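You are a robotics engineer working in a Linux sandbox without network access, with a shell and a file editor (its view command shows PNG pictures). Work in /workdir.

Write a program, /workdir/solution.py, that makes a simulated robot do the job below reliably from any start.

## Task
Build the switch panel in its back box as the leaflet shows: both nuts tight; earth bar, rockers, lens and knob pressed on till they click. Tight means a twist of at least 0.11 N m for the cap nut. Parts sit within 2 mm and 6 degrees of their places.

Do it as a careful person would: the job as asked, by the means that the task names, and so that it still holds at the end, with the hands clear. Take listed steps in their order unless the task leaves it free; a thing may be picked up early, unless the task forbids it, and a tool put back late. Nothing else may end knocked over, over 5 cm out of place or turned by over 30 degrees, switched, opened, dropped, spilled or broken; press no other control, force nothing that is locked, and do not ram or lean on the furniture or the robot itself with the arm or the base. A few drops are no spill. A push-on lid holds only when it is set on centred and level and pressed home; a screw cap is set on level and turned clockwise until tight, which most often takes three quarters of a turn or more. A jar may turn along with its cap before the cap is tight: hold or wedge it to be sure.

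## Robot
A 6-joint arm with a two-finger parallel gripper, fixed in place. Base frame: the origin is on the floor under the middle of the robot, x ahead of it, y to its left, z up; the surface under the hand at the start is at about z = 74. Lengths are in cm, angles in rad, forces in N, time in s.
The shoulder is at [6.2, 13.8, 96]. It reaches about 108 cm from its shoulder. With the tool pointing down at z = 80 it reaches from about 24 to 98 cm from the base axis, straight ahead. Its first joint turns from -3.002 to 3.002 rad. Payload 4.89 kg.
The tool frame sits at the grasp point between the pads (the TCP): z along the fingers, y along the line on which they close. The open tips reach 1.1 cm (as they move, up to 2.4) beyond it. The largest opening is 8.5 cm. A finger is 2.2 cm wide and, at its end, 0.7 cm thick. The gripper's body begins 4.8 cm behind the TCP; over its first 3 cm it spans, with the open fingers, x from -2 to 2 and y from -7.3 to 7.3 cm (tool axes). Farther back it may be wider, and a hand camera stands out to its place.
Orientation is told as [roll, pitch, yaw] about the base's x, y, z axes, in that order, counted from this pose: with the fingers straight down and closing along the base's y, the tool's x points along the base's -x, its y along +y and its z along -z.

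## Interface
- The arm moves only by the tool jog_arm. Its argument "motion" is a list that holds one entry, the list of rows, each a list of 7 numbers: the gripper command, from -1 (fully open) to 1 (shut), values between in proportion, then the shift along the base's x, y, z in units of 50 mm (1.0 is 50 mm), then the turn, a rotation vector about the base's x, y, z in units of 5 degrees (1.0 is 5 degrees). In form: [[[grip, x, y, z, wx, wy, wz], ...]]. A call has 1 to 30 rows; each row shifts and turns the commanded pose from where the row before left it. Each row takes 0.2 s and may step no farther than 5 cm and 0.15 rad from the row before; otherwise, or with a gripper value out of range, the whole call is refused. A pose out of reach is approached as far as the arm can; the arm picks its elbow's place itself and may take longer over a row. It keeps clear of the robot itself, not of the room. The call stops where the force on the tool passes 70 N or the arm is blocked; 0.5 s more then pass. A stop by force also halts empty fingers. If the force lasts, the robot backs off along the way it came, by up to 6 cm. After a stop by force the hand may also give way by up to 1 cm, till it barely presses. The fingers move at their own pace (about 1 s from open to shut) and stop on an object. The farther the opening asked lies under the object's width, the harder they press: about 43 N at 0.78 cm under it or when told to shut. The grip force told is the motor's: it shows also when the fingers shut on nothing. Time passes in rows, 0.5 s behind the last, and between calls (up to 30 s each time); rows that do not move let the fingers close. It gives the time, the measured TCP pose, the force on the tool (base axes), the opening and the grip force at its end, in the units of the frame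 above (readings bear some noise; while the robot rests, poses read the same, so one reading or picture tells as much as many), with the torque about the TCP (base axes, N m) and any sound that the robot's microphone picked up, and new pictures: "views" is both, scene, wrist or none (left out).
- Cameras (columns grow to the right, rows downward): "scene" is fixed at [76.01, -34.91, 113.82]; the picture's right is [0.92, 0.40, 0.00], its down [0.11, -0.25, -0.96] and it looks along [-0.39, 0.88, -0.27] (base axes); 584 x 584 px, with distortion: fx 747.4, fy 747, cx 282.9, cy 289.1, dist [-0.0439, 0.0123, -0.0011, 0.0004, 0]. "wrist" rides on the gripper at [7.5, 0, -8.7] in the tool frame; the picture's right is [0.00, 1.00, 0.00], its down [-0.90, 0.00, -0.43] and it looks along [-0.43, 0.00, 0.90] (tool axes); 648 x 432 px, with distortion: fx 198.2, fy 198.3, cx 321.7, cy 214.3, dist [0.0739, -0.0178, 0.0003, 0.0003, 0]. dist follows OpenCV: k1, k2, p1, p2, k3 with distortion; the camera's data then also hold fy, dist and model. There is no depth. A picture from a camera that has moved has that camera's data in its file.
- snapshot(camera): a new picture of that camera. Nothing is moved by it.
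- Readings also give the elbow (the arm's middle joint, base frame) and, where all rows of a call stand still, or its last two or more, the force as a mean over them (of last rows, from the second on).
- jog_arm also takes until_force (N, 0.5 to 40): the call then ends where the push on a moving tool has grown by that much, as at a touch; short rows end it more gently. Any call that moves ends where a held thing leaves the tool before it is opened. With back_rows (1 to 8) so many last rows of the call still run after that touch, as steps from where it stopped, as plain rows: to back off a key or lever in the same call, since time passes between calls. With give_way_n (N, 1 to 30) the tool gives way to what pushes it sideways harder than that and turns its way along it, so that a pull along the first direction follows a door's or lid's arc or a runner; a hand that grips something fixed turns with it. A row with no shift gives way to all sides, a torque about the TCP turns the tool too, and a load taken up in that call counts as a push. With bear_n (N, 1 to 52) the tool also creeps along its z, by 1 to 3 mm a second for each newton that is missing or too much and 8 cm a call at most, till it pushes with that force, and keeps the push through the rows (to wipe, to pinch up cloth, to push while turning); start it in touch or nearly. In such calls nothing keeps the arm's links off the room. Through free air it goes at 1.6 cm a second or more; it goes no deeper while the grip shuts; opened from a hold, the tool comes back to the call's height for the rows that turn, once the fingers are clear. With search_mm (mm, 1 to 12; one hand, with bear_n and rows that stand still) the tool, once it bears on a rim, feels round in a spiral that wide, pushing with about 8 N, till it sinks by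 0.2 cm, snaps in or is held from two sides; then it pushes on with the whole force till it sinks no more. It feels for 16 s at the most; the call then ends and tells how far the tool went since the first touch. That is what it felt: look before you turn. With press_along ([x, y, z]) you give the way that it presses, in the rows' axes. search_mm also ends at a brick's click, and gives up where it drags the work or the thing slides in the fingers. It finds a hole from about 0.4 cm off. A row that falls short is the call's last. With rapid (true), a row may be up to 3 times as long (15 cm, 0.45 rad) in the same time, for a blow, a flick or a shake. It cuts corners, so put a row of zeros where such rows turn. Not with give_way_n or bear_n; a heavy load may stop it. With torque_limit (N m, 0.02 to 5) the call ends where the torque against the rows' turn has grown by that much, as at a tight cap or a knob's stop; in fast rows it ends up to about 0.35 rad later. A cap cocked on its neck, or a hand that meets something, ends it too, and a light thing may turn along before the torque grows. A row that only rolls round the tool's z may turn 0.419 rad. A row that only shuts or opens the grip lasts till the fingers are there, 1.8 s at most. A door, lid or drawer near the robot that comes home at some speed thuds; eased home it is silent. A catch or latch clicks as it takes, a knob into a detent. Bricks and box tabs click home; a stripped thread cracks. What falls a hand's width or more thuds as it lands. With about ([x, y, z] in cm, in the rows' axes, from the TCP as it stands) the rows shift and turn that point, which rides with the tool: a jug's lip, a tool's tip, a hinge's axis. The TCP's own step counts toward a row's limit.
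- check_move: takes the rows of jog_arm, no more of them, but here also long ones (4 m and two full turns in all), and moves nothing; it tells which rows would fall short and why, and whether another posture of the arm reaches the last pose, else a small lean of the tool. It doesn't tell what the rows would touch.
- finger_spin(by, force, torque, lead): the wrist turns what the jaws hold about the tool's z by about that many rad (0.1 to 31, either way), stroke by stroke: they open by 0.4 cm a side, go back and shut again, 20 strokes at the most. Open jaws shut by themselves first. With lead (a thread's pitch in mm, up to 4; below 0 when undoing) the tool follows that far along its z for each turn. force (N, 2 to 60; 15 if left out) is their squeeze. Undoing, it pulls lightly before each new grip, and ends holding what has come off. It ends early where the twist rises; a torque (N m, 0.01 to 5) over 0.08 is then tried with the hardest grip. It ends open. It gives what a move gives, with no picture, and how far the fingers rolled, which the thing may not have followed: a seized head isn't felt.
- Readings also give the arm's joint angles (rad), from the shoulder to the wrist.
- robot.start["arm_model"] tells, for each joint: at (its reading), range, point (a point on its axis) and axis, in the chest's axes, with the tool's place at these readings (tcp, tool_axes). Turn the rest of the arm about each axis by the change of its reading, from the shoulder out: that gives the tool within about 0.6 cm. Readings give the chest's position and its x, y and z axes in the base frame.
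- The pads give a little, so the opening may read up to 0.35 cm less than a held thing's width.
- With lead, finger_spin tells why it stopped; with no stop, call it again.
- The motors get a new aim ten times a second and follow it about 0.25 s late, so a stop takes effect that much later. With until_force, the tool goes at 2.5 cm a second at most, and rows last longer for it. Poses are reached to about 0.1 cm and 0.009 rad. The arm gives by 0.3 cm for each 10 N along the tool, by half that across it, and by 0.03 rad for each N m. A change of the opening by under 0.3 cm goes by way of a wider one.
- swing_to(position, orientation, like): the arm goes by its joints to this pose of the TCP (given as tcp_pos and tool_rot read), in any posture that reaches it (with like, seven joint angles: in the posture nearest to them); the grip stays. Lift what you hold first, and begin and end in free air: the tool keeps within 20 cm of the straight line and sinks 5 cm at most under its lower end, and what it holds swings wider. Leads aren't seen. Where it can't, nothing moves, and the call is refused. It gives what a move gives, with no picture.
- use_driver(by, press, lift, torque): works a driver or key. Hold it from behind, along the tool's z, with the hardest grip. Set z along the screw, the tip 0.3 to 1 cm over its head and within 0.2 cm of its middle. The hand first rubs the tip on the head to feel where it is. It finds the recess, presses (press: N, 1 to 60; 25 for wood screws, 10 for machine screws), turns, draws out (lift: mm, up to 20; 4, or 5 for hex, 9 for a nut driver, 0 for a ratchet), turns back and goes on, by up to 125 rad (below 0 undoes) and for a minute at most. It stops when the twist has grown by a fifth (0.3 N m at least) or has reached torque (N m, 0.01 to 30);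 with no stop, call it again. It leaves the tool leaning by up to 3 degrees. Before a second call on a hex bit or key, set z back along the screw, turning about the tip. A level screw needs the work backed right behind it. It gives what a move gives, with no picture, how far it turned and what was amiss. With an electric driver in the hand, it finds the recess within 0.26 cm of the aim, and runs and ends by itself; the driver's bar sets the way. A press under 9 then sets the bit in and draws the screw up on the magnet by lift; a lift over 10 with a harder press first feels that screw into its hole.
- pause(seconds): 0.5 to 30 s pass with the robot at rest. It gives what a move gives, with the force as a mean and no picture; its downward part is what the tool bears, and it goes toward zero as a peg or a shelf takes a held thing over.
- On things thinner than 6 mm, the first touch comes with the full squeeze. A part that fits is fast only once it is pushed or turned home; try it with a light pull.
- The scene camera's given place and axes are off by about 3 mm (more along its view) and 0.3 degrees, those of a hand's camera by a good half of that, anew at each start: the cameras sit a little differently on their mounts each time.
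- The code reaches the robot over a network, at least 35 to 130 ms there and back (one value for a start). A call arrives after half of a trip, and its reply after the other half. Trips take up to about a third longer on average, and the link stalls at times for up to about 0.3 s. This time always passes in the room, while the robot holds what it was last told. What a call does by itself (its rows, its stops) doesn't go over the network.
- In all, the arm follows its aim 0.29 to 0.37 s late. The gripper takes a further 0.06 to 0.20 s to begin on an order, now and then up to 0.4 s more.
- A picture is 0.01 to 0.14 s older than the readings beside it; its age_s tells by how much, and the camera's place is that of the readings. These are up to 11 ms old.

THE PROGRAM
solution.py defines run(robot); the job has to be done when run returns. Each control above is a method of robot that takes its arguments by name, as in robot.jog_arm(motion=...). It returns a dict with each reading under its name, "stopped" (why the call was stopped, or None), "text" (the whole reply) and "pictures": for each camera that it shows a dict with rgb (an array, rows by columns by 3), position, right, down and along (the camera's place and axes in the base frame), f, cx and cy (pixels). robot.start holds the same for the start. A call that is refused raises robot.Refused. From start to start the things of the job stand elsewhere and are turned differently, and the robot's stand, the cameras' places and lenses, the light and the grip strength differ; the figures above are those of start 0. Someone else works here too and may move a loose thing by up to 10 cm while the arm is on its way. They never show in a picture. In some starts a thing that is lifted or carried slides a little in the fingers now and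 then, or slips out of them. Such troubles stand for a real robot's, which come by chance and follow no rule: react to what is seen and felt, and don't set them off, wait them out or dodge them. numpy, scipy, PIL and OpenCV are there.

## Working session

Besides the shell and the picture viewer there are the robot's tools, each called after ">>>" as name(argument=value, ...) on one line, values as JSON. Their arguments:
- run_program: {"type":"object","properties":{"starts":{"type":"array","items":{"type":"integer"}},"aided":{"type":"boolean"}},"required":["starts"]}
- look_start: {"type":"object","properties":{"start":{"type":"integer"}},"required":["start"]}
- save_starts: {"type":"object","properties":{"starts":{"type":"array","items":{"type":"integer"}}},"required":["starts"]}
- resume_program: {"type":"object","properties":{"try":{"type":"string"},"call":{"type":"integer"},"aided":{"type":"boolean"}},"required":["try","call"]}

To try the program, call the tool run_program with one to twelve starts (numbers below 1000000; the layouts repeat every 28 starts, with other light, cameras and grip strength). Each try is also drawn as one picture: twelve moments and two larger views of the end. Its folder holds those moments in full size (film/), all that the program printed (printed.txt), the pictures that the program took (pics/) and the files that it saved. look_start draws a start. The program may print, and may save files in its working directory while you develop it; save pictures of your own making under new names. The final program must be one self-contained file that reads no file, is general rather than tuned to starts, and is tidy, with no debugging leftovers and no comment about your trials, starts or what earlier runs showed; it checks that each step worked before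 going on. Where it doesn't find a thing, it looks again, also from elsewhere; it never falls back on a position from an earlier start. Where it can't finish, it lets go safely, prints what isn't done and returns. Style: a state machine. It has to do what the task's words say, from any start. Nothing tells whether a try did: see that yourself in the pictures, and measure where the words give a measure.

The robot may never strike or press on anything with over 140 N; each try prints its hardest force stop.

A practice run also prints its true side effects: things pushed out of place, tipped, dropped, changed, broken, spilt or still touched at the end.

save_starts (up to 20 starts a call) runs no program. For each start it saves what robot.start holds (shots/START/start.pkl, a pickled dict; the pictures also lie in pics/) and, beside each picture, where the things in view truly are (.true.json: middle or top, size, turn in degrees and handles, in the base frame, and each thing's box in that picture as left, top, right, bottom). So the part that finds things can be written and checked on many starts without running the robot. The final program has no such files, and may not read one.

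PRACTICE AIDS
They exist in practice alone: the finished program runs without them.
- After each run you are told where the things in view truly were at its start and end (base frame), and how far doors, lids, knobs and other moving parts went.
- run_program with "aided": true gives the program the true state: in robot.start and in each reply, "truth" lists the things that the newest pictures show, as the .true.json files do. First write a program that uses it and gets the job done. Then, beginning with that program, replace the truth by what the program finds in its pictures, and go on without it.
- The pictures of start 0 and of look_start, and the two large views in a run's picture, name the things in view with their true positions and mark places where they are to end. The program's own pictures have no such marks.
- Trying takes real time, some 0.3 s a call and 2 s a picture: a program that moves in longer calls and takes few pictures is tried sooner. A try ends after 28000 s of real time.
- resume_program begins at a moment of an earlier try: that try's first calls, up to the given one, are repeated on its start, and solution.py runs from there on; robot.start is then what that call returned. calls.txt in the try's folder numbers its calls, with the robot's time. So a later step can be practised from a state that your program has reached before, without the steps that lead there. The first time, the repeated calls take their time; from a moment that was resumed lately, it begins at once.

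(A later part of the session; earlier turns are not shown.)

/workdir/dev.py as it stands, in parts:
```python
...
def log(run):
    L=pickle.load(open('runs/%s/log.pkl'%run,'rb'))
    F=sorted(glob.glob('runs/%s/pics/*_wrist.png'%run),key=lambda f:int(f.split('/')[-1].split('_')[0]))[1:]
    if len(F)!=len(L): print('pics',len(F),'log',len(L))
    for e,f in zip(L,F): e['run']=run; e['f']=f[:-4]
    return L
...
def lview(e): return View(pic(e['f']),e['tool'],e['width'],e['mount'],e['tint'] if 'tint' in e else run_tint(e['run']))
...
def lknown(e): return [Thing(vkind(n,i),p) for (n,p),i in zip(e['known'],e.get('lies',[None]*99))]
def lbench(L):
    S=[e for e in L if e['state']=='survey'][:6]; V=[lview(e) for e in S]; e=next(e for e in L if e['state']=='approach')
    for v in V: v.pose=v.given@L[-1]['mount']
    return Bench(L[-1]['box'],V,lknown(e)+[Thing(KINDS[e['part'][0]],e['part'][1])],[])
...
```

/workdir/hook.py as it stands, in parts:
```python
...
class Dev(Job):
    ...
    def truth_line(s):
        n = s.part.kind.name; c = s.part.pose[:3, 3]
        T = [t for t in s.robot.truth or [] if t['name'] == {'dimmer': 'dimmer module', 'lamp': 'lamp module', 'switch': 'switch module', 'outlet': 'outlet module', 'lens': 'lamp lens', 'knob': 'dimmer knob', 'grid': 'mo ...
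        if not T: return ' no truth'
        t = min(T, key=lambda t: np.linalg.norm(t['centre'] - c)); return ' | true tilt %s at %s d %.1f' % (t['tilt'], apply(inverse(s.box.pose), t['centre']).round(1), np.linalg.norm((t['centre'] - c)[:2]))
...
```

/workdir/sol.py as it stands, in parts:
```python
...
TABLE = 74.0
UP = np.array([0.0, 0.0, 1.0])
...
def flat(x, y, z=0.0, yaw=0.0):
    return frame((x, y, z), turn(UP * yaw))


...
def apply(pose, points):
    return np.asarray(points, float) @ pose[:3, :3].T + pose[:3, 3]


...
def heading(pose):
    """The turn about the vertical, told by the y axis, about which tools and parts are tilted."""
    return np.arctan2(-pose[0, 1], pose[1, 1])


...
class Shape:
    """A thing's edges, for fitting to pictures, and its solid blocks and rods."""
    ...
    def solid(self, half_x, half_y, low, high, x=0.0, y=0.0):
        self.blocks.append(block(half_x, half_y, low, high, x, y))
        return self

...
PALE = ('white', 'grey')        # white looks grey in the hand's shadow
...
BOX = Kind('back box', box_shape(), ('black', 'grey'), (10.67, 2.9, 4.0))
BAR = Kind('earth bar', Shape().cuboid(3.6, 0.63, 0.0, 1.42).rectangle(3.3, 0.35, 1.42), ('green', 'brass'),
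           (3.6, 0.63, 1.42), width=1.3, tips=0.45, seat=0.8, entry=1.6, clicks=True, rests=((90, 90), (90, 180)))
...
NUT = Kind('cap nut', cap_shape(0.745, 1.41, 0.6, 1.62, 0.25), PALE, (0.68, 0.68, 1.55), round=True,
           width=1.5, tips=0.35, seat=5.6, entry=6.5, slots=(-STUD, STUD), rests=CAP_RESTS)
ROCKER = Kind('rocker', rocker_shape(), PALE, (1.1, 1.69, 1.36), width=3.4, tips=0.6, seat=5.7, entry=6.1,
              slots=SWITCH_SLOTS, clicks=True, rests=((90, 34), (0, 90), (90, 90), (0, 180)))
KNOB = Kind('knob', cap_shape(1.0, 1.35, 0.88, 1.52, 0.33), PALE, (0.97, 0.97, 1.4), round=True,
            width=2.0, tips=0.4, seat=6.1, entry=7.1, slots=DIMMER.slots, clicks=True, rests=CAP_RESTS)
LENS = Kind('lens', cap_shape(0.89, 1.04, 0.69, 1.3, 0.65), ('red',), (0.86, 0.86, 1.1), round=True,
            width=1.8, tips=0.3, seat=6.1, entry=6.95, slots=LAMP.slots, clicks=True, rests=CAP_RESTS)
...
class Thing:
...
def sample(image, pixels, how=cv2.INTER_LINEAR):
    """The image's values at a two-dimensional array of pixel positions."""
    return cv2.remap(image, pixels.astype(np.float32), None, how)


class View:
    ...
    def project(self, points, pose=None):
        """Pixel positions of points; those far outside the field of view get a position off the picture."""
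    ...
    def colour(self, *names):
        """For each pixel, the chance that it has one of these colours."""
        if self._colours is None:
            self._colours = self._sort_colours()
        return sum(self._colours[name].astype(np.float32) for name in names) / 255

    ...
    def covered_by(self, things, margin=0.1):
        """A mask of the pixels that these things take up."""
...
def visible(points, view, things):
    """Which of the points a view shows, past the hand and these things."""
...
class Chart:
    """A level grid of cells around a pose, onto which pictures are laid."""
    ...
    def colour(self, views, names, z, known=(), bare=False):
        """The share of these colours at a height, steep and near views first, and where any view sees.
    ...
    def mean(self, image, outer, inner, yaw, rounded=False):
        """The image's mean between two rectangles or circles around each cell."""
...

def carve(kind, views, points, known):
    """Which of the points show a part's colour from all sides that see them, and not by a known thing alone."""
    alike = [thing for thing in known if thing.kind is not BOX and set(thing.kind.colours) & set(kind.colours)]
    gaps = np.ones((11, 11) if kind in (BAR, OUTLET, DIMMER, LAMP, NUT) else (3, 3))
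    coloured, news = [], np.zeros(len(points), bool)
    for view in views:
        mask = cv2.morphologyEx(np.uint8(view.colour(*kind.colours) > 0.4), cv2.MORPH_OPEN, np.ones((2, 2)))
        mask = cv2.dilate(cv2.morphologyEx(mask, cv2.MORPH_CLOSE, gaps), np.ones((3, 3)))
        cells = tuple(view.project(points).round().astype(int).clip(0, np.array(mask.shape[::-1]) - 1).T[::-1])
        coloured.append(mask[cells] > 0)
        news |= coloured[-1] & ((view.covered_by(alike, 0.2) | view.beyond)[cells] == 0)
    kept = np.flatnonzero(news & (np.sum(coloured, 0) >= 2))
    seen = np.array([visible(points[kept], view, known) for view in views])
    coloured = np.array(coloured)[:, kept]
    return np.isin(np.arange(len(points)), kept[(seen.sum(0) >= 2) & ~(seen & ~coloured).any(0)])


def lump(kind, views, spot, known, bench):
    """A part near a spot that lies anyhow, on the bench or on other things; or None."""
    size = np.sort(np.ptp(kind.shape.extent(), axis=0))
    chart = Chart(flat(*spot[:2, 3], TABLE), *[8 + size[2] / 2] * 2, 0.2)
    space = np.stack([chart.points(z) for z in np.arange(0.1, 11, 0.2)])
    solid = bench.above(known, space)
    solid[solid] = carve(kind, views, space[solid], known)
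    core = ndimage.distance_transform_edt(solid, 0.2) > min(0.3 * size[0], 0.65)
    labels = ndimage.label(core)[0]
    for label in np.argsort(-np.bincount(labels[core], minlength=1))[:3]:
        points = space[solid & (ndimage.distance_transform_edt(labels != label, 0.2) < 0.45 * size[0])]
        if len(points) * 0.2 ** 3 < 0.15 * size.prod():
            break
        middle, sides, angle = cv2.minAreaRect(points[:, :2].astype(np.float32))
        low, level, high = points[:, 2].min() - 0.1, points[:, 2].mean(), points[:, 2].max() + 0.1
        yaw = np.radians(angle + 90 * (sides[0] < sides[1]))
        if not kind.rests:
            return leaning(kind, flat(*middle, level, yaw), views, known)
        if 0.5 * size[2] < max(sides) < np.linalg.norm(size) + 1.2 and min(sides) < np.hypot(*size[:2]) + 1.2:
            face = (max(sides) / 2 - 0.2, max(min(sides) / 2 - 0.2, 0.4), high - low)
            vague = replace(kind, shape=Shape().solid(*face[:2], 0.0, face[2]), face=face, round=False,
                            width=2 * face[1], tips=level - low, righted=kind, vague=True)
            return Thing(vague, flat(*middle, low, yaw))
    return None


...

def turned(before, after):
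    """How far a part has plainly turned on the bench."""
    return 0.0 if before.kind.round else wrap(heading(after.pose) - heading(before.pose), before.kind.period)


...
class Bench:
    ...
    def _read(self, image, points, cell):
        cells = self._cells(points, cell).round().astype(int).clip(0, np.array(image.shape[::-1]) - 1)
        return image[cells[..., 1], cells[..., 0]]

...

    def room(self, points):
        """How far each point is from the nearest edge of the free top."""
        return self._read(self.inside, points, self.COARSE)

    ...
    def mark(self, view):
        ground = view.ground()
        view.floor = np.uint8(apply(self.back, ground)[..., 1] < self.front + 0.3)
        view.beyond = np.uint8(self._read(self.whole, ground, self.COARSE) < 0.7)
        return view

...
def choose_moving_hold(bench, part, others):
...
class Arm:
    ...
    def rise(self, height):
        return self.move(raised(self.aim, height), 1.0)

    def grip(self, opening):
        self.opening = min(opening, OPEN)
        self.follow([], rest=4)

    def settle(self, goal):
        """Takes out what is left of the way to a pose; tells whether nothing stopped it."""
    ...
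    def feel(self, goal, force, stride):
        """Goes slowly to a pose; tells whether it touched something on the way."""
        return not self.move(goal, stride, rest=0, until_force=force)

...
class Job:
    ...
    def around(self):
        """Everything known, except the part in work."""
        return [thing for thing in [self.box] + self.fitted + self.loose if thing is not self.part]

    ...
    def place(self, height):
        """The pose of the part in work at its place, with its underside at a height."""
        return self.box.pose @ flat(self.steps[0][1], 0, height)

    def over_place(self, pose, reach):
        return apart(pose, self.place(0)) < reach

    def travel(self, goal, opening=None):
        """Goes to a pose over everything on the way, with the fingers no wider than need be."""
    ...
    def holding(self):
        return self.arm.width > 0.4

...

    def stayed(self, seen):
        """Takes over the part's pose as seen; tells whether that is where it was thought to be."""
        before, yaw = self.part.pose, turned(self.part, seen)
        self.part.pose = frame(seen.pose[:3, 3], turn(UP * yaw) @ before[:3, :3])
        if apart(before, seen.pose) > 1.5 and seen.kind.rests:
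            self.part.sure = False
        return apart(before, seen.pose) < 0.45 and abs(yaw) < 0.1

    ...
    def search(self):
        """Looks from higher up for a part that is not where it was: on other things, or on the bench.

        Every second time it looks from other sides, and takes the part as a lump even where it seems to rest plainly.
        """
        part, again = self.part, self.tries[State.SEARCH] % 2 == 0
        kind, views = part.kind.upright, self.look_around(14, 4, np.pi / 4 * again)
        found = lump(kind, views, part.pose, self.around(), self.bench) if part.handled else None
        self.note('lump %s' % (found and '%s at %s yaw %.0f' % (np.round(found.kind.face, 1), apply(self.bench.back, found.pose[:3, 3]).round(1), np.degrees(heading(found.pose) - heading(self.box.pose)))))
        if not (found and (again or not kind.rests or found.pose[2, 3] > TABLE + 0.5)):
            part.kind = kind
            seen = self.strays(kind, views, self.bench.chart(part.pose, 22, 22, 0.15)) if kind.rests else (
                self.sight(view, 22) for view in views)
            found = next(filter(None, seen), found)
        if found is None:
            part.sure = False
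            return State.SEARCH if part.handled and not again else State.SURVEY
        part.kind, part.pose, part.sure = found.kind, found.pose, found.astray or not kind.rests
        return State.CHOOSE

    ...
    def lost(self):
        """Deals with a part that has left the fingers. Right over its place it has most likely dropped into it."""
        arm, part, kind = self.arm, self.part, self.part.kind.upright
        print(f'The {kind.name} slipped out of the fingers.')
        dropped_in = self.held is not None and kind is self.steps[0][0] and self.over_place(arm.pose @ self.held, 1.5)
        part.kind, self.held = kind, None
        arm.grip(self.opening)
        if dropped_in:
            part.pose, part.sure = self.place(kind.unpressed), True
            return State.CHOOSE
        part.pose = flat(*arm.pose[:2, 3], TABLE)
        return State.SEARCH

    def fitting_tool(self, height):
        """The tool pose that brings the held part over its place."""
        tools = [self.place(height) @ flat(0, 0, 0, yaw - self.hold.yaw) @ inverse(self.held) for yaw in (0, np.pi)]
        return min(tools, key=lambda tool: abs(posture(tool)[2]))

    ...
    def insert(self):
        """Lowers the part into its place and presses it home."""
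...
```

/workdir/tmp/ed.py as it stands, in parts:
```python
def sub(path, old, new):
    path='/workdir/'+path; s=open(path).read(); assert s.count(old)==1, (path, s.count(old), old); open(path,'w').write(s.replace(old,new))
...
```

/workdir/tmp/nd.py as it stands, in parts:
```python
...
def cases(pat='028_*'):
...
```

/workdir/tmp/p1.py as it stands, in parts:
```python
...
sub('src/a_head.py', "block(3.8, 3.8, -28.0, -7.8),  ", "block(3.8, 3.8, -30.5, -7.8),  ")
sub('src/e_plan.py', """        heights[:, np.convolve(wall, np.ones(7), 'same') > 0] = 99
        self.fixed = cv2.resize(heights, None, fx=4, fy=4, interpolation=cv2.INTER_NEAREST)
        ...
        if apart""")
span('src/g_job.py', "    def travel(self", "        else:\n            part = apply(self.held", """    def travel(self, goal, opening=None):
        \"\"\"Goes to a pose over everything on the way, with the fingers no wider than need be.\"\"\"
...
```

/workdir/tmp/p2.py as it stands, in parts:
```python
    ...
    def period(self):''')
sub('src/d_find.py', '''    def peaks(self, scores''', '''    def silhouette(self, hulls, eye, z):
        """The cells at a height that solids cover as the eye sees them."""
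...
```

```bash
cd /workdir/tmp; cat > e30.py <<'EOF'
from ed import *
sub('src/d_find.py','''def carve(kind, views, points, known):
    """Which of the points show a part's colour from all sides that see them, and not by a known thing alone."""
    alike = [thing for thing in known if thing.kind is not BOX and set(thing.kind.colours) & set(kind.colours)]
''','''def alike(kind, known):
    return [thing for thing in known if thing.kind is not BOX and set(thing.kind.colours) & set(kind.colours)]


def vague(kind, face, middle):
    """The kind of a part that lies anyhow within a block, with its middle at a height in it."""
    return replace(kind, shape=Shape().solid(*face[:2], 0.0, face[2]), face=face, round=False,
                   width=2 * face[1], tips=middle, righted=kind, vague=True)


def carve(kind, views, points, known):
    """Which of the points show a part's colour from all sides that see them, and not by a known thing alone."""
''')
sub('src/d_find.py',"view.covered_by(alike, 0.2)","view.covered_by(alike(kind, known), 0.2)")
sub('src/d_find.py','''            vague = replace(kind, shape=Shape().solid(*face[:2], 0.0, face[2]), face=face, round=False,
                            width=2 * face[1], tips=level - low, righted=kind, vague=True)
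            return Thing(vague, flat(*middle, low, yaw))
''','''            return Thing(vague(kind, face, level - low), flat(*middle, low, yaw))
''')
sub('src/d_find.py','''def turned(before, after):''','''def metallic(view, known):
    """How much each pixel looks like a nut: pale and, against known pale things, darker and less even than they."""
    def blur(image, width):
        return cv2.GaussianBlur(image, (0, 0), width)

    pale = cv2.morphologyEx(view.colour(*PALE), cv2.MORPH_OPEN, np.ones((3, 3)))
    against = view.covered_by(alike(NUT, known), 0.05)
    level = blur(np.log(view.image.mean(2) + 4), 0.7)
    near, far = (blur(level * pale * against, width) / (blur(pale * against, width) + 1e-4) for width in (3, 25))
    shade, streaks = abs(level - far - 0.08) / 0.22, blur(abs(level - near) * pale, 1.5) / 0.07
    return pale * np.where(against, np.sqrt(shade.clip(0, 1) * streaks.clip(0, 1)), 1)


def perched_nut(views, spot, known, bench):
    """A nut near a spot that lies anyhow on the panel or its cradle, sought as a ball; or None."""
    radius = NUT.width / 2
    middles = bench.perches(known, spot, radius)
    middles = middles[middles[:, 2] < TABLE + NUT.entry + radius + 0.1]
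    if not len(middles):
        return None
    ring = np.array([(np.cos(angle), np.sin(angle), 0) for angle in np.arange(12) * np.pi / 6]) * radius
    total = count = 0
    for view in views:
        image, across = metallic(view, known), ring @ view.pose[:3, :3].T
        shown = visible(middles + 0.3 * UP, view, known)
        for size, weight in ((0.3, 0.17), (0.6, 0.33), (0.9, 0.5), (1.6, -0.6)):
            total += shown * weight * sample(image, view.project(middles[:, None] + size * across)).mean(1)
        count += shown
    scores = total / np.maximum(count, 2)
    pose = flat(*middles[scores.argmax()] - radius * UP, -heading(bench.back))
    return Thing(vague(NUT, (radius, radius, 2 * radius), radius), pose, scores.max()) if scores.max() > 0.39 else None


def turned(before, after):''')
sub('src/e_plan.py','''    def room(self, points):''','''    def perches(self, things, spot, radius):
        """The middles of a ball as it rests on these things, all round a spot."""
        points = Chart(flat(*spot[:2, 3], TABLE), 8, 8, 0.15).points(0)
        heights = self._read(self.heights(things, 0.0), points, self.FINE)
        square = radius ** 2 - ((0.16 * np.mgrid[-5:6, -5:6]) ** 2).sum(0)
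        points[..., 2] += ndimage.grey_dilation(heights, footprint=square > 0, structure=np.sqrt(square.clip(0)))
        return points[heights > 0.5]

    def room(self, points):''')
sub('src/g_job.py','''        found = lump(kind, views, part.pose, self.around(), self.bench) if part.handled else None
        self.note('lump %s' % (found and '%s at %s yaw %.0f' % (''','''        found = self.fallen(kind, views) if part.handled else None
        self.note('lump %s' % (found and '%.2f %s at %s yaw %.0f' % (found.score, ''')
sub('src/g_job.py','''    def stayed(self, seen):''','''    def fallen(self, kind, views):
        """The part in work, however and on whatever it lies near where it was; or None."""
        scene = views, self.part.pose, self.around(), self.bench
        nut = perched_nut(*scene) if kind is NUT else None
        if nut and self.over_place(nut.pose, 0.45):
            return Thing(NUT, self.place(NUT.unpressed))
        return nut or lump(kind, *scene)

    def stayed(self, seen):''')
sub('src/g_job.py','''        if dropped_in:
''','''        if dropped_in and kind is not NUT:      # a nut is as likely to lie beside its stud
''')
EOF
python3 e30.py; cd ..; cat > tmp/nutdrop2.py <<'EOF'

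class Trial(Dev):
    cut = False
    def choose(s):
        if not s.cut:
            s.cut = True; s.rng = np.random.default_rng(int(s.overview.image.sum())); s.left = {}
            s.steps = [st for st in s.steps if st[0] not in (BAR, ROCKER, KNOB, LENS)]
        return super().choose()
    def carry(s):
        if s.part.kind is not NUT: return super().carry()
        arm, rng, slot = s.arm, s.rng, s.steps[0][1]
        s.left.setdefault(slot, 2)
        if not s.left[slot]: return super().carry()
        s.left[slot] -= 1; s.tries.clear()
        goal = s.fitting_tool(7.5)
        if not s.travel(goal) or not s.holding(): return super().carry()
        mode = rng.choice(['on', 'near', 'near', 'near', 'far'])
        a = rng.uniform(0, 2 * np.pi); r = {'on': 0, 'near': rng.uniform(.3, 1.3), 'far': rng.uniform(2, 4)}[mode]
        off = s.box.pose[:3, :3] @ (r * np.cos(a) * (.6 if mode == 'near' else 1), r * np.sin(a), {'on': -1.1, 'near': -.85, 'far': -.2}[mode])
        arm.settle(goal); arm.feel(flat(*off) @ goal, 3, .25); print('DROP', mode, round(r, 1)); arm.grip(3.0); arm.rise(.6)
        return s.lost()
    def note(s, word):
        if word.startswith('lump'): print('   ' + word + s.truth_line()); return
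        super().note(word)
EOF
cat src/[a-z]_*.py > sol.py; cat sol.py hook.py tmp/nutdrop2.py > solution.py
cat > tmp/nd7.py <<'EOF'
import sys; sys.path.insert(0,'/workdir'); sys.path.insert(0,'/workdir/tmp')
from nd import *
B={}
for i,(run,G,t) in enumerate(cases()):
    if run not in B: B[run]=lbench(log(run))
    bench=B[run]; c=np.array(t['centre']); V=[bench.mark(lview(e)) for e in G[:4]]; known=lknown(G[0]); t0=time.time()
    th=perched_nut(V,G[0]['part'][1],known,bench)
    if th is None: print(i,None,c[2]); continue
    ch=choose_moving_hold(bench,th,known); h=ch and ch[0]
    print(i,apply(bench.back,c).round(1),t['tilt'],'%.2f'%th.score,(th.pose[:3,3]+UP*.75-c).round(1),h and 'tips %.2f x %.1f y %.1f yaw %.0f tilt %.2f open %.1f'%(h.tips,h.x,h.y,np.degrees(h.yaw),h.tilt,ch[1]),'%.0fs'%(time.time()-t0),flush=True)
EOF
python3 tmp/nd7.py
```

```text
0 [-8.4 -0.5  6.6] 68 0.48 [ 0.  -0.  -0.2] tips 0.95 x -0.4 y 0.0 yaw 180 tilt 0.00 open 3.1 1s
1 None 74.7
2 [-8.8  1.   6.3] 87 0.48 [0.3 0.3 0. ] tips 0.95 x 0.0 y 0.0 yaw 180 tilt 0.00 open 3.1 1s
3 [-9.2 -1.5  6.4] 90 0.44 [-0.  -0.4 -0.1] tips 0.95 x -0.4 y 0.0 yaw 180 tilt 0.00 open 3.1 1s
4 [ 8.2 -0.2  6.6] 64 0.60 [ 0.1 -0.  -0.1] tips 0.95 x 0.0 y 0.0 yaw 90 tilt 0.00 open 3.1 1s
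5 [10.1 -2.4  6.4] 180 0.45 [-0.   0.2 -0.1] tips 0.55 x 0.0 y -0.4 yaw 90 tilt 0.00 open 3.1 1s
6 [ 9.6 -1.5  6.4] 90 0.43 [-0.2 -0.2 -0.1] tips 0.95 x 0.0 y 0.0 yaw 90 tilt 0.00 open 3.1 1s
7 [11.5  3.7  2. ] 180 0.88 [-0.1 -0.1 -0. ] tips 0.15 x 0.4 y 0.0 yaw 14 tilt -0.52 open 3.1 3s
8 [-8.3  0.2  6.6] 63 0.47 [ 0.1 -0.1 -0.1] tips 0.95 x 0.0 y 0.0 yaw 180 tilt -0.26 open 3.1 1s
9 [ 9.  -2.   6.4] 90 0.50 [-0.2 -0.3 -0.1] tips 0.55 x 0.0 y -0.4 yaw 90 tilt 0.00 open 3.1 1s
10 [ 8.4 -0.2  6.3] 87 0.60 [ 0.2 -0.2  0. ] tips 0.95 x 0.0 y 0.0 yaw 90 tilt 0.00 open 3.1 1s
11 [ 8.2 -0.9  6.7] 25 0.44 [ 0.6 -0.5 -0.4] tips 0.95 x 0.0 y 0.0 yaw 90 tilt 0.00 open 3.1 1s
12 None 74.7
13 [-9.4 -1.2  6.4] 0 0.47 [ 0.5 -0.4 -0.1] tips 0.95 x 0.0 y 0.0 yaw 180 tilt 0.00 open 3.1 1s
14 [9.1 2.1 6.4] 90 0.51 [ 0.3 -0.  -0.1] tips 0.55 x 0.0 y 0.4 yaw 90 tilt 0.00 open 3.1 1s
15 [ 9.4 -1.5  6.4] 0 0.48 [ 0.2 -0.3 -0.1] tips 0.95 x 0.0 y 0.0 yaw 90 tilt 0.00 open 3.1 1s
16 [10.  -1.2  6.4] 0 0.52 [ 0.2 -0.3 -0.1] tips 0.95 x 0.0 y 0.0 yaw 90 tilt 0.00 open 3.1 1s
17 [ 9.6 -3.8  2. ] 0 0.60 [ 0.1 -0.  -0. ] tips 0.15 x 0.0 y -0.4 yaw 90 tilt 0.78 open 3.1 3s
18 [-9.2 -0.9  6.4] 0 0.56 [ 0.2 -0.4 -0.1] tips 0.95 x -0.4 y 0.0 yaw 180 tilt 0.00 open 3.1 1s
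19 [9.5 2.1 6.4] 90 0.58 [ 0.2 -0.1 -0.1] tips 0.55 x 0.0 y 0.4 yaw 90 tilt 0.00 open 3.1 1s
20 None 74.7
```

>>> run_program(starts=[206,207,208,209,210,211], aided=true)

```text
start 206: the program ran to its end; ended at 1915 s after 883 calls; force stops 0; side effects: none; picture: runs/029_start206/film.png
truly, at the start (base frame, cm): module grid middle [18.7, 61.4, 74.4], turned 135.0 degrees; lamp module middle [10.9, 96.3, 76.1], turned -78.0 degrees; switch module middle [3.0, 71.0, 75.7], turned -145.0 degrees; switch module middle [11.9, 87.2, 75.7], turned 106.0 degrees; switch module middle [12.2, 76.9, 75.7], turned -152.0 degrees; dimmer module middle [27.1, 86.9, 76.2], turned 87.0 degrees; outlet module middle [-1.1, 83.3, 75.7], turned 49.0 degrees; cover plate middle [36.7, 75.4, 74.4], turned -45.0 degrees; earth bar middle [42.5, 36.7, 74.7], turned 163.0 degrees; cap nut middle [24.6, 64.4, 74.8], turned -3.0 degrees; cap nut middle [54.9, 53.7, 74.8], turned 51.0 degrees; rocker middle [32.5, 48.7, 74.7], turned -21.0 degrees; rocker middle [50.1, 57.2, 74.7], turned -29.0 degrees; rocker middle [50.4, 50.1, 74.7], turned -77.0 degrees; lamp lens middle [19.4, 51.5, 74.6], turned -28.0 degrees; dimmer knob middle [36.1, 52.2, 74.7], turned -154.0 degrees
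truly, at the end (base frame, cm): module grid middle [28.5, 68.3, 78.4], turned 135.0 degrees; lamp module middle [24.0, 72.9, 78.8], turned -45.0 degrees; switch module middle [25.8, 71.0, 78.4], turned -46.0 degrees; switch module middle [27.6, 69.2, 78.4], turned 135.0 degrees; switch module middle [29.5, 67.3, 78.4], turned -45.0 degrees; dimmer module middle [31.2, 65.5, 78.9], turned 135.0 degrees; outlet module middle [33.1, 63.6, 78.4], turned 135.0 degrees; cover plate middle [28.5, 68.3, 79.2], turned -45.0 degrees; earth bar middle [42.5, 36.7, 74.7], turned 163.0 degrees; cap nut middle [21.8, 75.1, 80.4], turned -102.0 degrees; cap nut middle [38.6, 58.8, 74.7], turned 44.0 degrees; rocker middle [32.5, 48.7, 74.7], turned -21.0 degrees; rocker middle [50.1, 57.2, 74.7], turned -29.0 degrees; rocker middle [50.4, 50.1, 74.7], turned -77.0 degrees; lamp lens middle [19.4, 51.5, 74.6], turned -28.0 degrees; dimmer knob middle [36.1, 52.2, 74.7], turned -154.0 degrees
.0
  [882] grasp -> SEARCH
  [883] give_up -> DONE
Not fitted: cap nut.
                                                                                                                                                                                                                                                                                                                                                                                                                                                                                                                                                                                                                                                                                                                                                                                                                                                                                                                                                                                                                                                                                                                                                                                                                                                                                                                                                                                     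                                                                                                                                                                                                                                                                                                                                                                                                                                                                                                                                                                                                                                                                                                                                                                                                                                                                                                                                                                                                                                                                                                           
calls 883 real 2094 cpu 77

start 207: the program ran to its end; ended at 1176 s after 434 calls; force stops 0; side effects: none; picture: runs/029_start207/film.png
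truly, at the start (base frame, cm): module grid middle [30.6, 55.6, 74.4], turned 131.0 degrees; lamp module middle [17.7, 71.1, 76.1], turned 175.0 degrees; switch module middle [3.4, 81.4, 75.7], turned -8.0 degrees; switch module middle [26.4, 95.6, 75.7], turned -11.0 degrees; switch module middle [18.3, 79.9, 75.7], turned -2.0 degrees; dimmer module middle [20.3, 89.1, 76.2], turned 75.0 degrees; outlet module middle [12.0, 77.5, 75.7], turned 35.0 degrees; cover plate middle [39.9, 77.4, 74.4], turned -40.0 degrees; earth bar middle [68.6, 51.6, 74.7], turned 157.0 degrees; cap nut middle [44.3, 53.1, 74.8], turned -163.0 degrees; cap nut middle [61.1, 52.9, 74.8], turned 107.0 degrees; rocker middle [58.9, 41.5, 74.7], turned 150.0 degrees; rocker middle [49.6, 46.3, 74.7], turned 165.0 degrees; rocker middle [53.2, 34.8, 74.7], turned -152.0 degrees; lamp lens middle [63.3, 49.7, 74.6], turned 124.0 degrees; dimmer knob middle [51.4, 62.7, 74.7], turned 148.0 degrees
truly, at the end (base frame, cm): module grid middle [35.7, 68.3, 78.4], turned 135.0 degrees; lamp module middle [31.1, 72.9, 78.8], turned -45.0 degrees; switch module middle [33.0, 71.0, 78.4], turned -45.0 degrees; switch module middle [36.6, 67.3, 78.4], turned 135.0 degrees; switch module middle [34.8, 69.2, 78.4], turned 135.0 degrees; dimmer module middle [38.4, 65.5, 78.9], turned 135.0 degrees; outlet module middle [40.3, 63.7, 78.4], turned 135.0 degrees; cover plate middle [35.7, 68.3, 79.2], turned -45.0 degrees; earth bar middle [68.6, 51.6, 74.7], turned 157.0 degrees; cap nut middle [28.9, 75.1, 80.4], turned -124.0 degrees; cap nut middle [42.4, 61.5, 80.4], turned -88.0 degrees; rocker middle [58.9, 41.5, 74.7], turned 150.0 degrees; rocker middle [49.6, 46.3, 74.7], turned 165.0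 degrees; rocker middle [53.2, 34.8, 74.7], turned -152.0 degrees; lamp lens middle [63.3, 49.7, 74.6], turned 124.0 degrees; dimmer knob middle [51.4, 62.7, 74.7], turned 148.0 degrees
  [431] choose -> WITHDRAW
  [434] withdraw -> DONE
The panel is built.
                                                                                                                                                                                                                                                                                                                                                                                                                                                                                                                                                                                                                                                                                                                                                                                                                                                                                                                                                                                                                                                                                                                                                                                                                                                                                                                                                                                                                                                                                                                                                                                                                                                                                                                                                                                                                                                                                                                                                                                                                                                                                                                                                                                                                              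                                                                                                                                                                                                                                                                  
calls 434 real 1442 cpu 35

start 208: the program ran to its end; ended at 2071 s after 912 calls; force stops 0; side effects: none; picture: runs/029_start208/film.png
truly, at the start (base frame, cm): module grid middle [39.8, 48.1, 74.4], turned 138.0 degrees; lamp module middle [54.8, 49.4, 76.1], turned -44.0 degrees; switch module middle [27.2, 80.0, 75.7], turned 149.0 degrees; switch module middle [24.2, 91.0, 75.7], turned 53.0 degrees; switch module middle [24.3, 63.5, 75.7], turned 104.0 degrees; dimmer module middle [38.6, 80.7, 76.2], turned 73.0 degrees; outlet module middle [17.6, 76.3, 75.7], turned -81.0 degrees; cover plate middle [50.4, 68.2, 74.4], turned -50.0 degrees; earth bar middle [64.8, 36.7, 74.7], turned -16.0 degrees; cap nut middle [29.5, 71.2, 74.8], turned -120.0 degrees; cap nut middle [59.5, 57.3, 74.8], turned -113.0 degrees; rocker middle [45.8, 31.6, 74.7], turned 180.0 degrees; rocker middle [60.3, 41.9, 74.7], turned 154.0 degrees; rocker middle [69.9, 43.1, 74.7], turned 42.0 degrees; lamp lens middle [67.4, 51.6, 74.6], turned -87.0 degrees; dimmer knob middle [50.9, 37.2, 74.7], turned 120.0 degrees
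truly, at the end (base frame, cm): module grid middle [42.8, 61.1, 78.4], turned -45.0 degrees; lamp module middle [38.3, 65.7, 78.8], turned 135.0 degrees; switch module middle [41.9, 62.0, 78.4], turned 135.0 degrees; switch module middle [43.7, 60.2, 78.4], turned 135.0 degrees; switch module middle [40.1, 63.9, 78.4], turned 135.0 degrees; dimmer module middle [45.6, 58.4, 78.9], turned 135.0 degrees; outlet module middle [47.4, 56.5, 78.4], turned 135.0 degrees; cover plate middle [42.8, 61.2, 79.2], turned -45.0 degrees; earth bar middle [64.8, 36.7, 74.7], turned -16.0 degrees; cap nut middle [36.0, 68.0, 80.4], turned -115.0 degrees; cap nut middle [49.5, 54.4, 80.4], turned 48.0 degrees; rocker middle [45.8, 31.6, 74.7], turned 180.0 degrees; rocker middle [60.3, 41.9, 74.7], turned 154.0 degrees; rocker middle [69.9, 43.1, 74.7], turned 42.0 degrees; lamp lens middle [67.4, 51.6, 74.6], turned -87.0 degrees; dimmer knob middle [50.9, 37.2, 74.7], turned 120.0 degrees
  [909] choose -> WITHDRAW
  [912] withdraw -> DONE
The panel is built.
                                                                                                                                                                                                                                                                                                                                                                                                                                                                                                                                                                                                                                                                                                                                                                                                                                                                                                                                                                                                                                                                                                                                                                                                                                                                                                                                                                                       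                                                                                                                                                                                                                                                                                                                                                                                                                                                                                                                                                                                                                                                                                                                                                                                                                                                                                                                                                                                                                                                                                                         
calls 912 real 2167 cpu 52

start 209: the program ran to its end; ended at 1644 s after 712 calls; force stops 0; side effects: none; picture: runs/029_start209/film.png
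truly, at the start (base frame, cm): module grid middle [28.7, 60.3, 74.4], turned -56.0 degrees; lamp module middle [21.7, 81.7, 76.1], turned -64.0 degrees; switch module middle [24.5, 93.6, 75.7], turned -137.0 degrees; switch module middle [18.7, 75.5, 75.7], turned -91.0 degrees; switch module middle [15.6, 85.0, 75.7], turned -153.0 degrees; dimmer module middle [28.8, 86.2, 76.2], turned 53.0 degrees; outlet module middle [12.6, 67.3, 75.7], turned 119.0 degrees; cover plate middle [46.8, 72.3, 74.4], turned -46.0 degrees; earth bar middle [57.2, 53.5, 74.7], turned 156.0 degrees; cap nut middle [51.2, 39.0, 74.8], turned 49.0 degrees; cap nut middle [46.7, 64.6, 74.8], turned 132.0 degrees; rocker middle [27.8, 79.9, 74.7], turned 176.0 degrees; rocker middle [39.4, 49.6, 74.7], turned -167.0 degrees; rocker middle [66.0, 40.6, 74.7], turned -86.0 degrees; lamp lens middle [33.6, 83.4, 74.6], turned 15.0 degrees; dimmer knob middle [73.2, 60.3, 74.7], turned 85.0 degrees
truly, at the end (base frame, cm): module grid middle [39.2, 64.7, 78.4], turned -45.0 degrees; lamp module middle [34.6, 69.3, 78.8], turned -45.0 degrees; switch module middle [40.1, 63.8, 78.4], turned -45.0 degrees; switch module middle [38.3, 65.7, 78.4], turned -45.0 degrees; switch module middle [36.4, 67.5, 78.4], turned -45.0 degrees; dimmer module middle [41.9, 61.9, 78.9], turned 135.0 degrees; outlet module middle [43.8, 60.1, 78.4], turned 135.0 degrees; cover plate middle [39.2, 64.7, 79.2], turned -45.0 degrees; earth bar middle [57.2, 53.5, 74.7], turned 156.0 degrees; cap nut middle [32.5, 71.5, 80.4], turned 74.0 degrees; cap nut middle [53.6, 51.5, 74.7], turned -170.0 degrees; rocker middle [27.8, 79.9, 74.7], turned 176.0 degrees; rocker middle [39.4, 49.6, 74.7], turned -167.0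 degrees; rocker middle [66.0, 40.6, 74.7], turned -86.0 degrees; lamp lens middle [33.6, 83.4, 74.6], turned 15.0 degrees; dimmer knob middle [73.2, 60.3, 74.7], turned 85.0 degrees
truly, parts that move: door lever turns from 0 (shut) to 40 (open) degrees: -0 at the start, -0 to -0 on the way, -0 at the end
.1
  [711] grasp -> SEARCH
  [712] give_up -> DONE
Not fitted: cap nut.
                                                                                                                                                                                                                                                                                                                                                                                                                                                                                                                                                                                                                                                                                                                                                                                                                                                                                                                                                                                                                                                                                                                                                                                                                                                                                                                                                                                                                                                                                                                                                                                                                                                                                                                                                                                                                                                                                                                                                                                                                                                                                                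                                                                                                                                                                                                                                                                                                                                                                                                
calls 712 real 1749 cpu 53

start 210: the program ran to its end; ended at 1419 s after 586 calls; force stops 0; side effects: none; picture: runs/029_start210/film.png
truly, at the start (base frame, cm): module grid middle [42.6, 51.6, 74.4], turned -41.0 degrees; lamp module middle [34.4, 48.5, 76.1], turned -128.0 degrees; switch module middle [27.7, 70.0, 75.7], turned 64.0 degrees; switch module middle [25.5, 88.1, 75.7], turned 37.0 degrees; switch module middle [21.4, 75.3, 75.7], turned -32.0 degrees; dimmer module middle [38.4, 84.2, 76.2], turned 137.0 degrees; outlet module middle [23.8, 82.0, 75.7], turned -172.0 degrees; cover plate middle [51.4, 71.7, 74.4], turned 141.0 degrees; earth bar middle [66.6, 56.3, 74.7], turned 2.0 degrees; cap nut middle [27.0, 61.3, 74.8], turned 1.0 degrees; cap nut middle [67.1, 40.2, 74.8], turned 79.0 degrees; rocker middle [61.8, 50.7, 74.7], turned -80.0 degrees; rocker middle [73.3, 51.8, 74.7], turned -55.0 degrees; rocker middle [43.4, 40.2, 74.7], turned -179.0 degrees; lamp lens middle [51.3, 36.5, 74.6], turned -4.0 degrees; dimmer knob middle [61.2, 38.1, 74.7], turned -76.0 degrees
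truly, at the end (base frame, cm): module grid middle [46.3, 64.7, 78.4], turned 135.0 degrees; lamp module middle [41.7, 69.3, 78.8], turned -45.0 degrees; switch module middle [47.2, 63.8, 78.4], turned 135.0 degrees; switch module middle [43.5, 67.5, 78.4], turned 135.0 degrees; switch module middle [45.3, 65.6, 78.4], turned -45.0 degrees; dimmer module middle [49.0, 61.9, 78.9], turned 135.0 degrees; outlet module middle [50.9, 60.1, 78.4], turned 135.0 degrees; cover plate middle [46.3, 64.7, 79.2], turned 135.0 degrees; earth bar middle [66.6, 56.3, 74.7], turned 2.0 degrees; cap nut middle [39.5, 71.5, 80.4], turned 98.0 degrees; cap nut middle [53.1, 58.0, 80.4], turned 5.0 degrees; rocker middle [61.8, 50.7, 74.7], turned -80.0 degrees; rocker middle [73.3, 51.8, 74.7], turned -55.0 degrees; rocker middle [43.4, 40.2, 74.7], turned -179.0 degrees; lamp lens middle [51.3, 36.5, 74.6], turned -4.0 degrees; dimmer knob middle [61.2, 38.1, 74.7], turned -76.0 degrees
  [583] choose -> WITHDRAW
  [586] withdraw -> DONE
The panel is built.
                                                                                                                                                                                                                                                                                                                                                                                                                                                                                                                                                                                                                                                                                                                                                                                                                                                                                                                                                                                                                                                                                                                                                                                                                                                                                                                                                                                           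                                                                                                                                                                                                                                                                                                                                                                                                                                                                                                                                                                                                                                                                                                                                                                                                                                                                                                                                                                                                                                                                                                     
calls 586 real 1579 cpu 43

start 211: the program ran to its end; ended at 1323 s after 521 calls; force stops 0; side effects: none; picture: runs/029_start211/film.png
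truly, at the start (base frame, cm): module grid middle [28.7, 46.1, 74.4], turned -48.0 degrees; lamp module middle [29.3, 74.7, 76.1], turned -56.0 degrees; switch module middle [23.6, 77.9, 75.7], turned -136.0 degrees; switch module middle [19.3, 69.8, 75.7], turned 3.0 degrees; switch module middle [35.3, 89.8, 75.7], turned 133.0 degrees; dimmer module middle [6.3, 71.5, 76.2], turned -126.0 degrees; outlet module middle [12.2, 74.6, 75.7], turned 70.0 degrees; cover plate middle [44.6, 66.5, 74.4], turned -43.0 degrees; earth bar middle [32.0, 55.1, 74.7], turned 137.0 degrees; cap nut middle [41.0, 42.9, 74.8], turned 125.0 degrees; cap nut middle [42.6, 37.8, 74.8], turned -109.0 degrees; rocker middle [50.6, 37.9, 74.7], turned 150.0 degrees; rocker middle [58.0, 43.2, 74.7], turned -86.0 degrees; rocker middle [62.2, 32.8, 74.7], turned 158.0 degrees; lamp lens middle [42.5, 31.9, 74.6], turned -17.0 degrees; dimmer knob middle [46.1, 27.8, 74.7], turned 141.0 degrees
truly, at the end (base frame, cm): module grid middle [39.3, 57.6, 78.4], turned -45.0 degrees; lamp module middle [34.6, 62.2, 78.8], turned -45.0 degrees; switch module middle [36.5, 60.3, 78.4], turned -45.0 degrees; switch module middle [38.3, 58.5, 78.4], turned 135.0 degrees; switch module middle [40.1, 56.6, 78.4], turned 135.0 degrees; dimmer module middle [42.0, 54.8, 78.9], turned -45.0 degrees; outlet module middle [43.8, 53.0, 78.4], turned -45.0 degrees; cover plate middle [39.3, 57.6, 79.2], turned -45.0 degrees; earth bar middle [32.0, 55.1, 74.7], turned 137.0 degrees; cap nut middle [46.1, 50.8, 80.4], turned 48.0 degrees; cap nut middle [32.5, 64.4, 80.4], turned -9.0 degrees; rocker middle [50.6, 37.9, 74.7], turned 150.0 degrees; rocker middle [58.0, 43.2, 74.7], turned -86.0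 degrees; rocker middle [62.2, 32.8, 74.7], turned 158.0 degrees; lamp lens middle [42.5, 31.9, 74.6], turned -17.0 degrees; dimmer knob middle [46.1, 27.8, 74.7], turned 141.0 degrees
  [518] choose -> WITHDRAW
  [521] withdraw -> DONE
The panel is built.
                                                                                                                                                                                                                                                                                                                                                                                                                                                                                                                                                                                                                                                                                                                                                                                                                                                                                                                                                                                                                                                                                                                                                                                                                                                                                                                                                                                                                                                                                                                                                                                                                                                                                                                                                                                                                                                                                                                                                                                                                                                                                                                                                                                                                               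                                                                                                                                                                                                                                                                 
calls 521 real 1533 cpu 38
```

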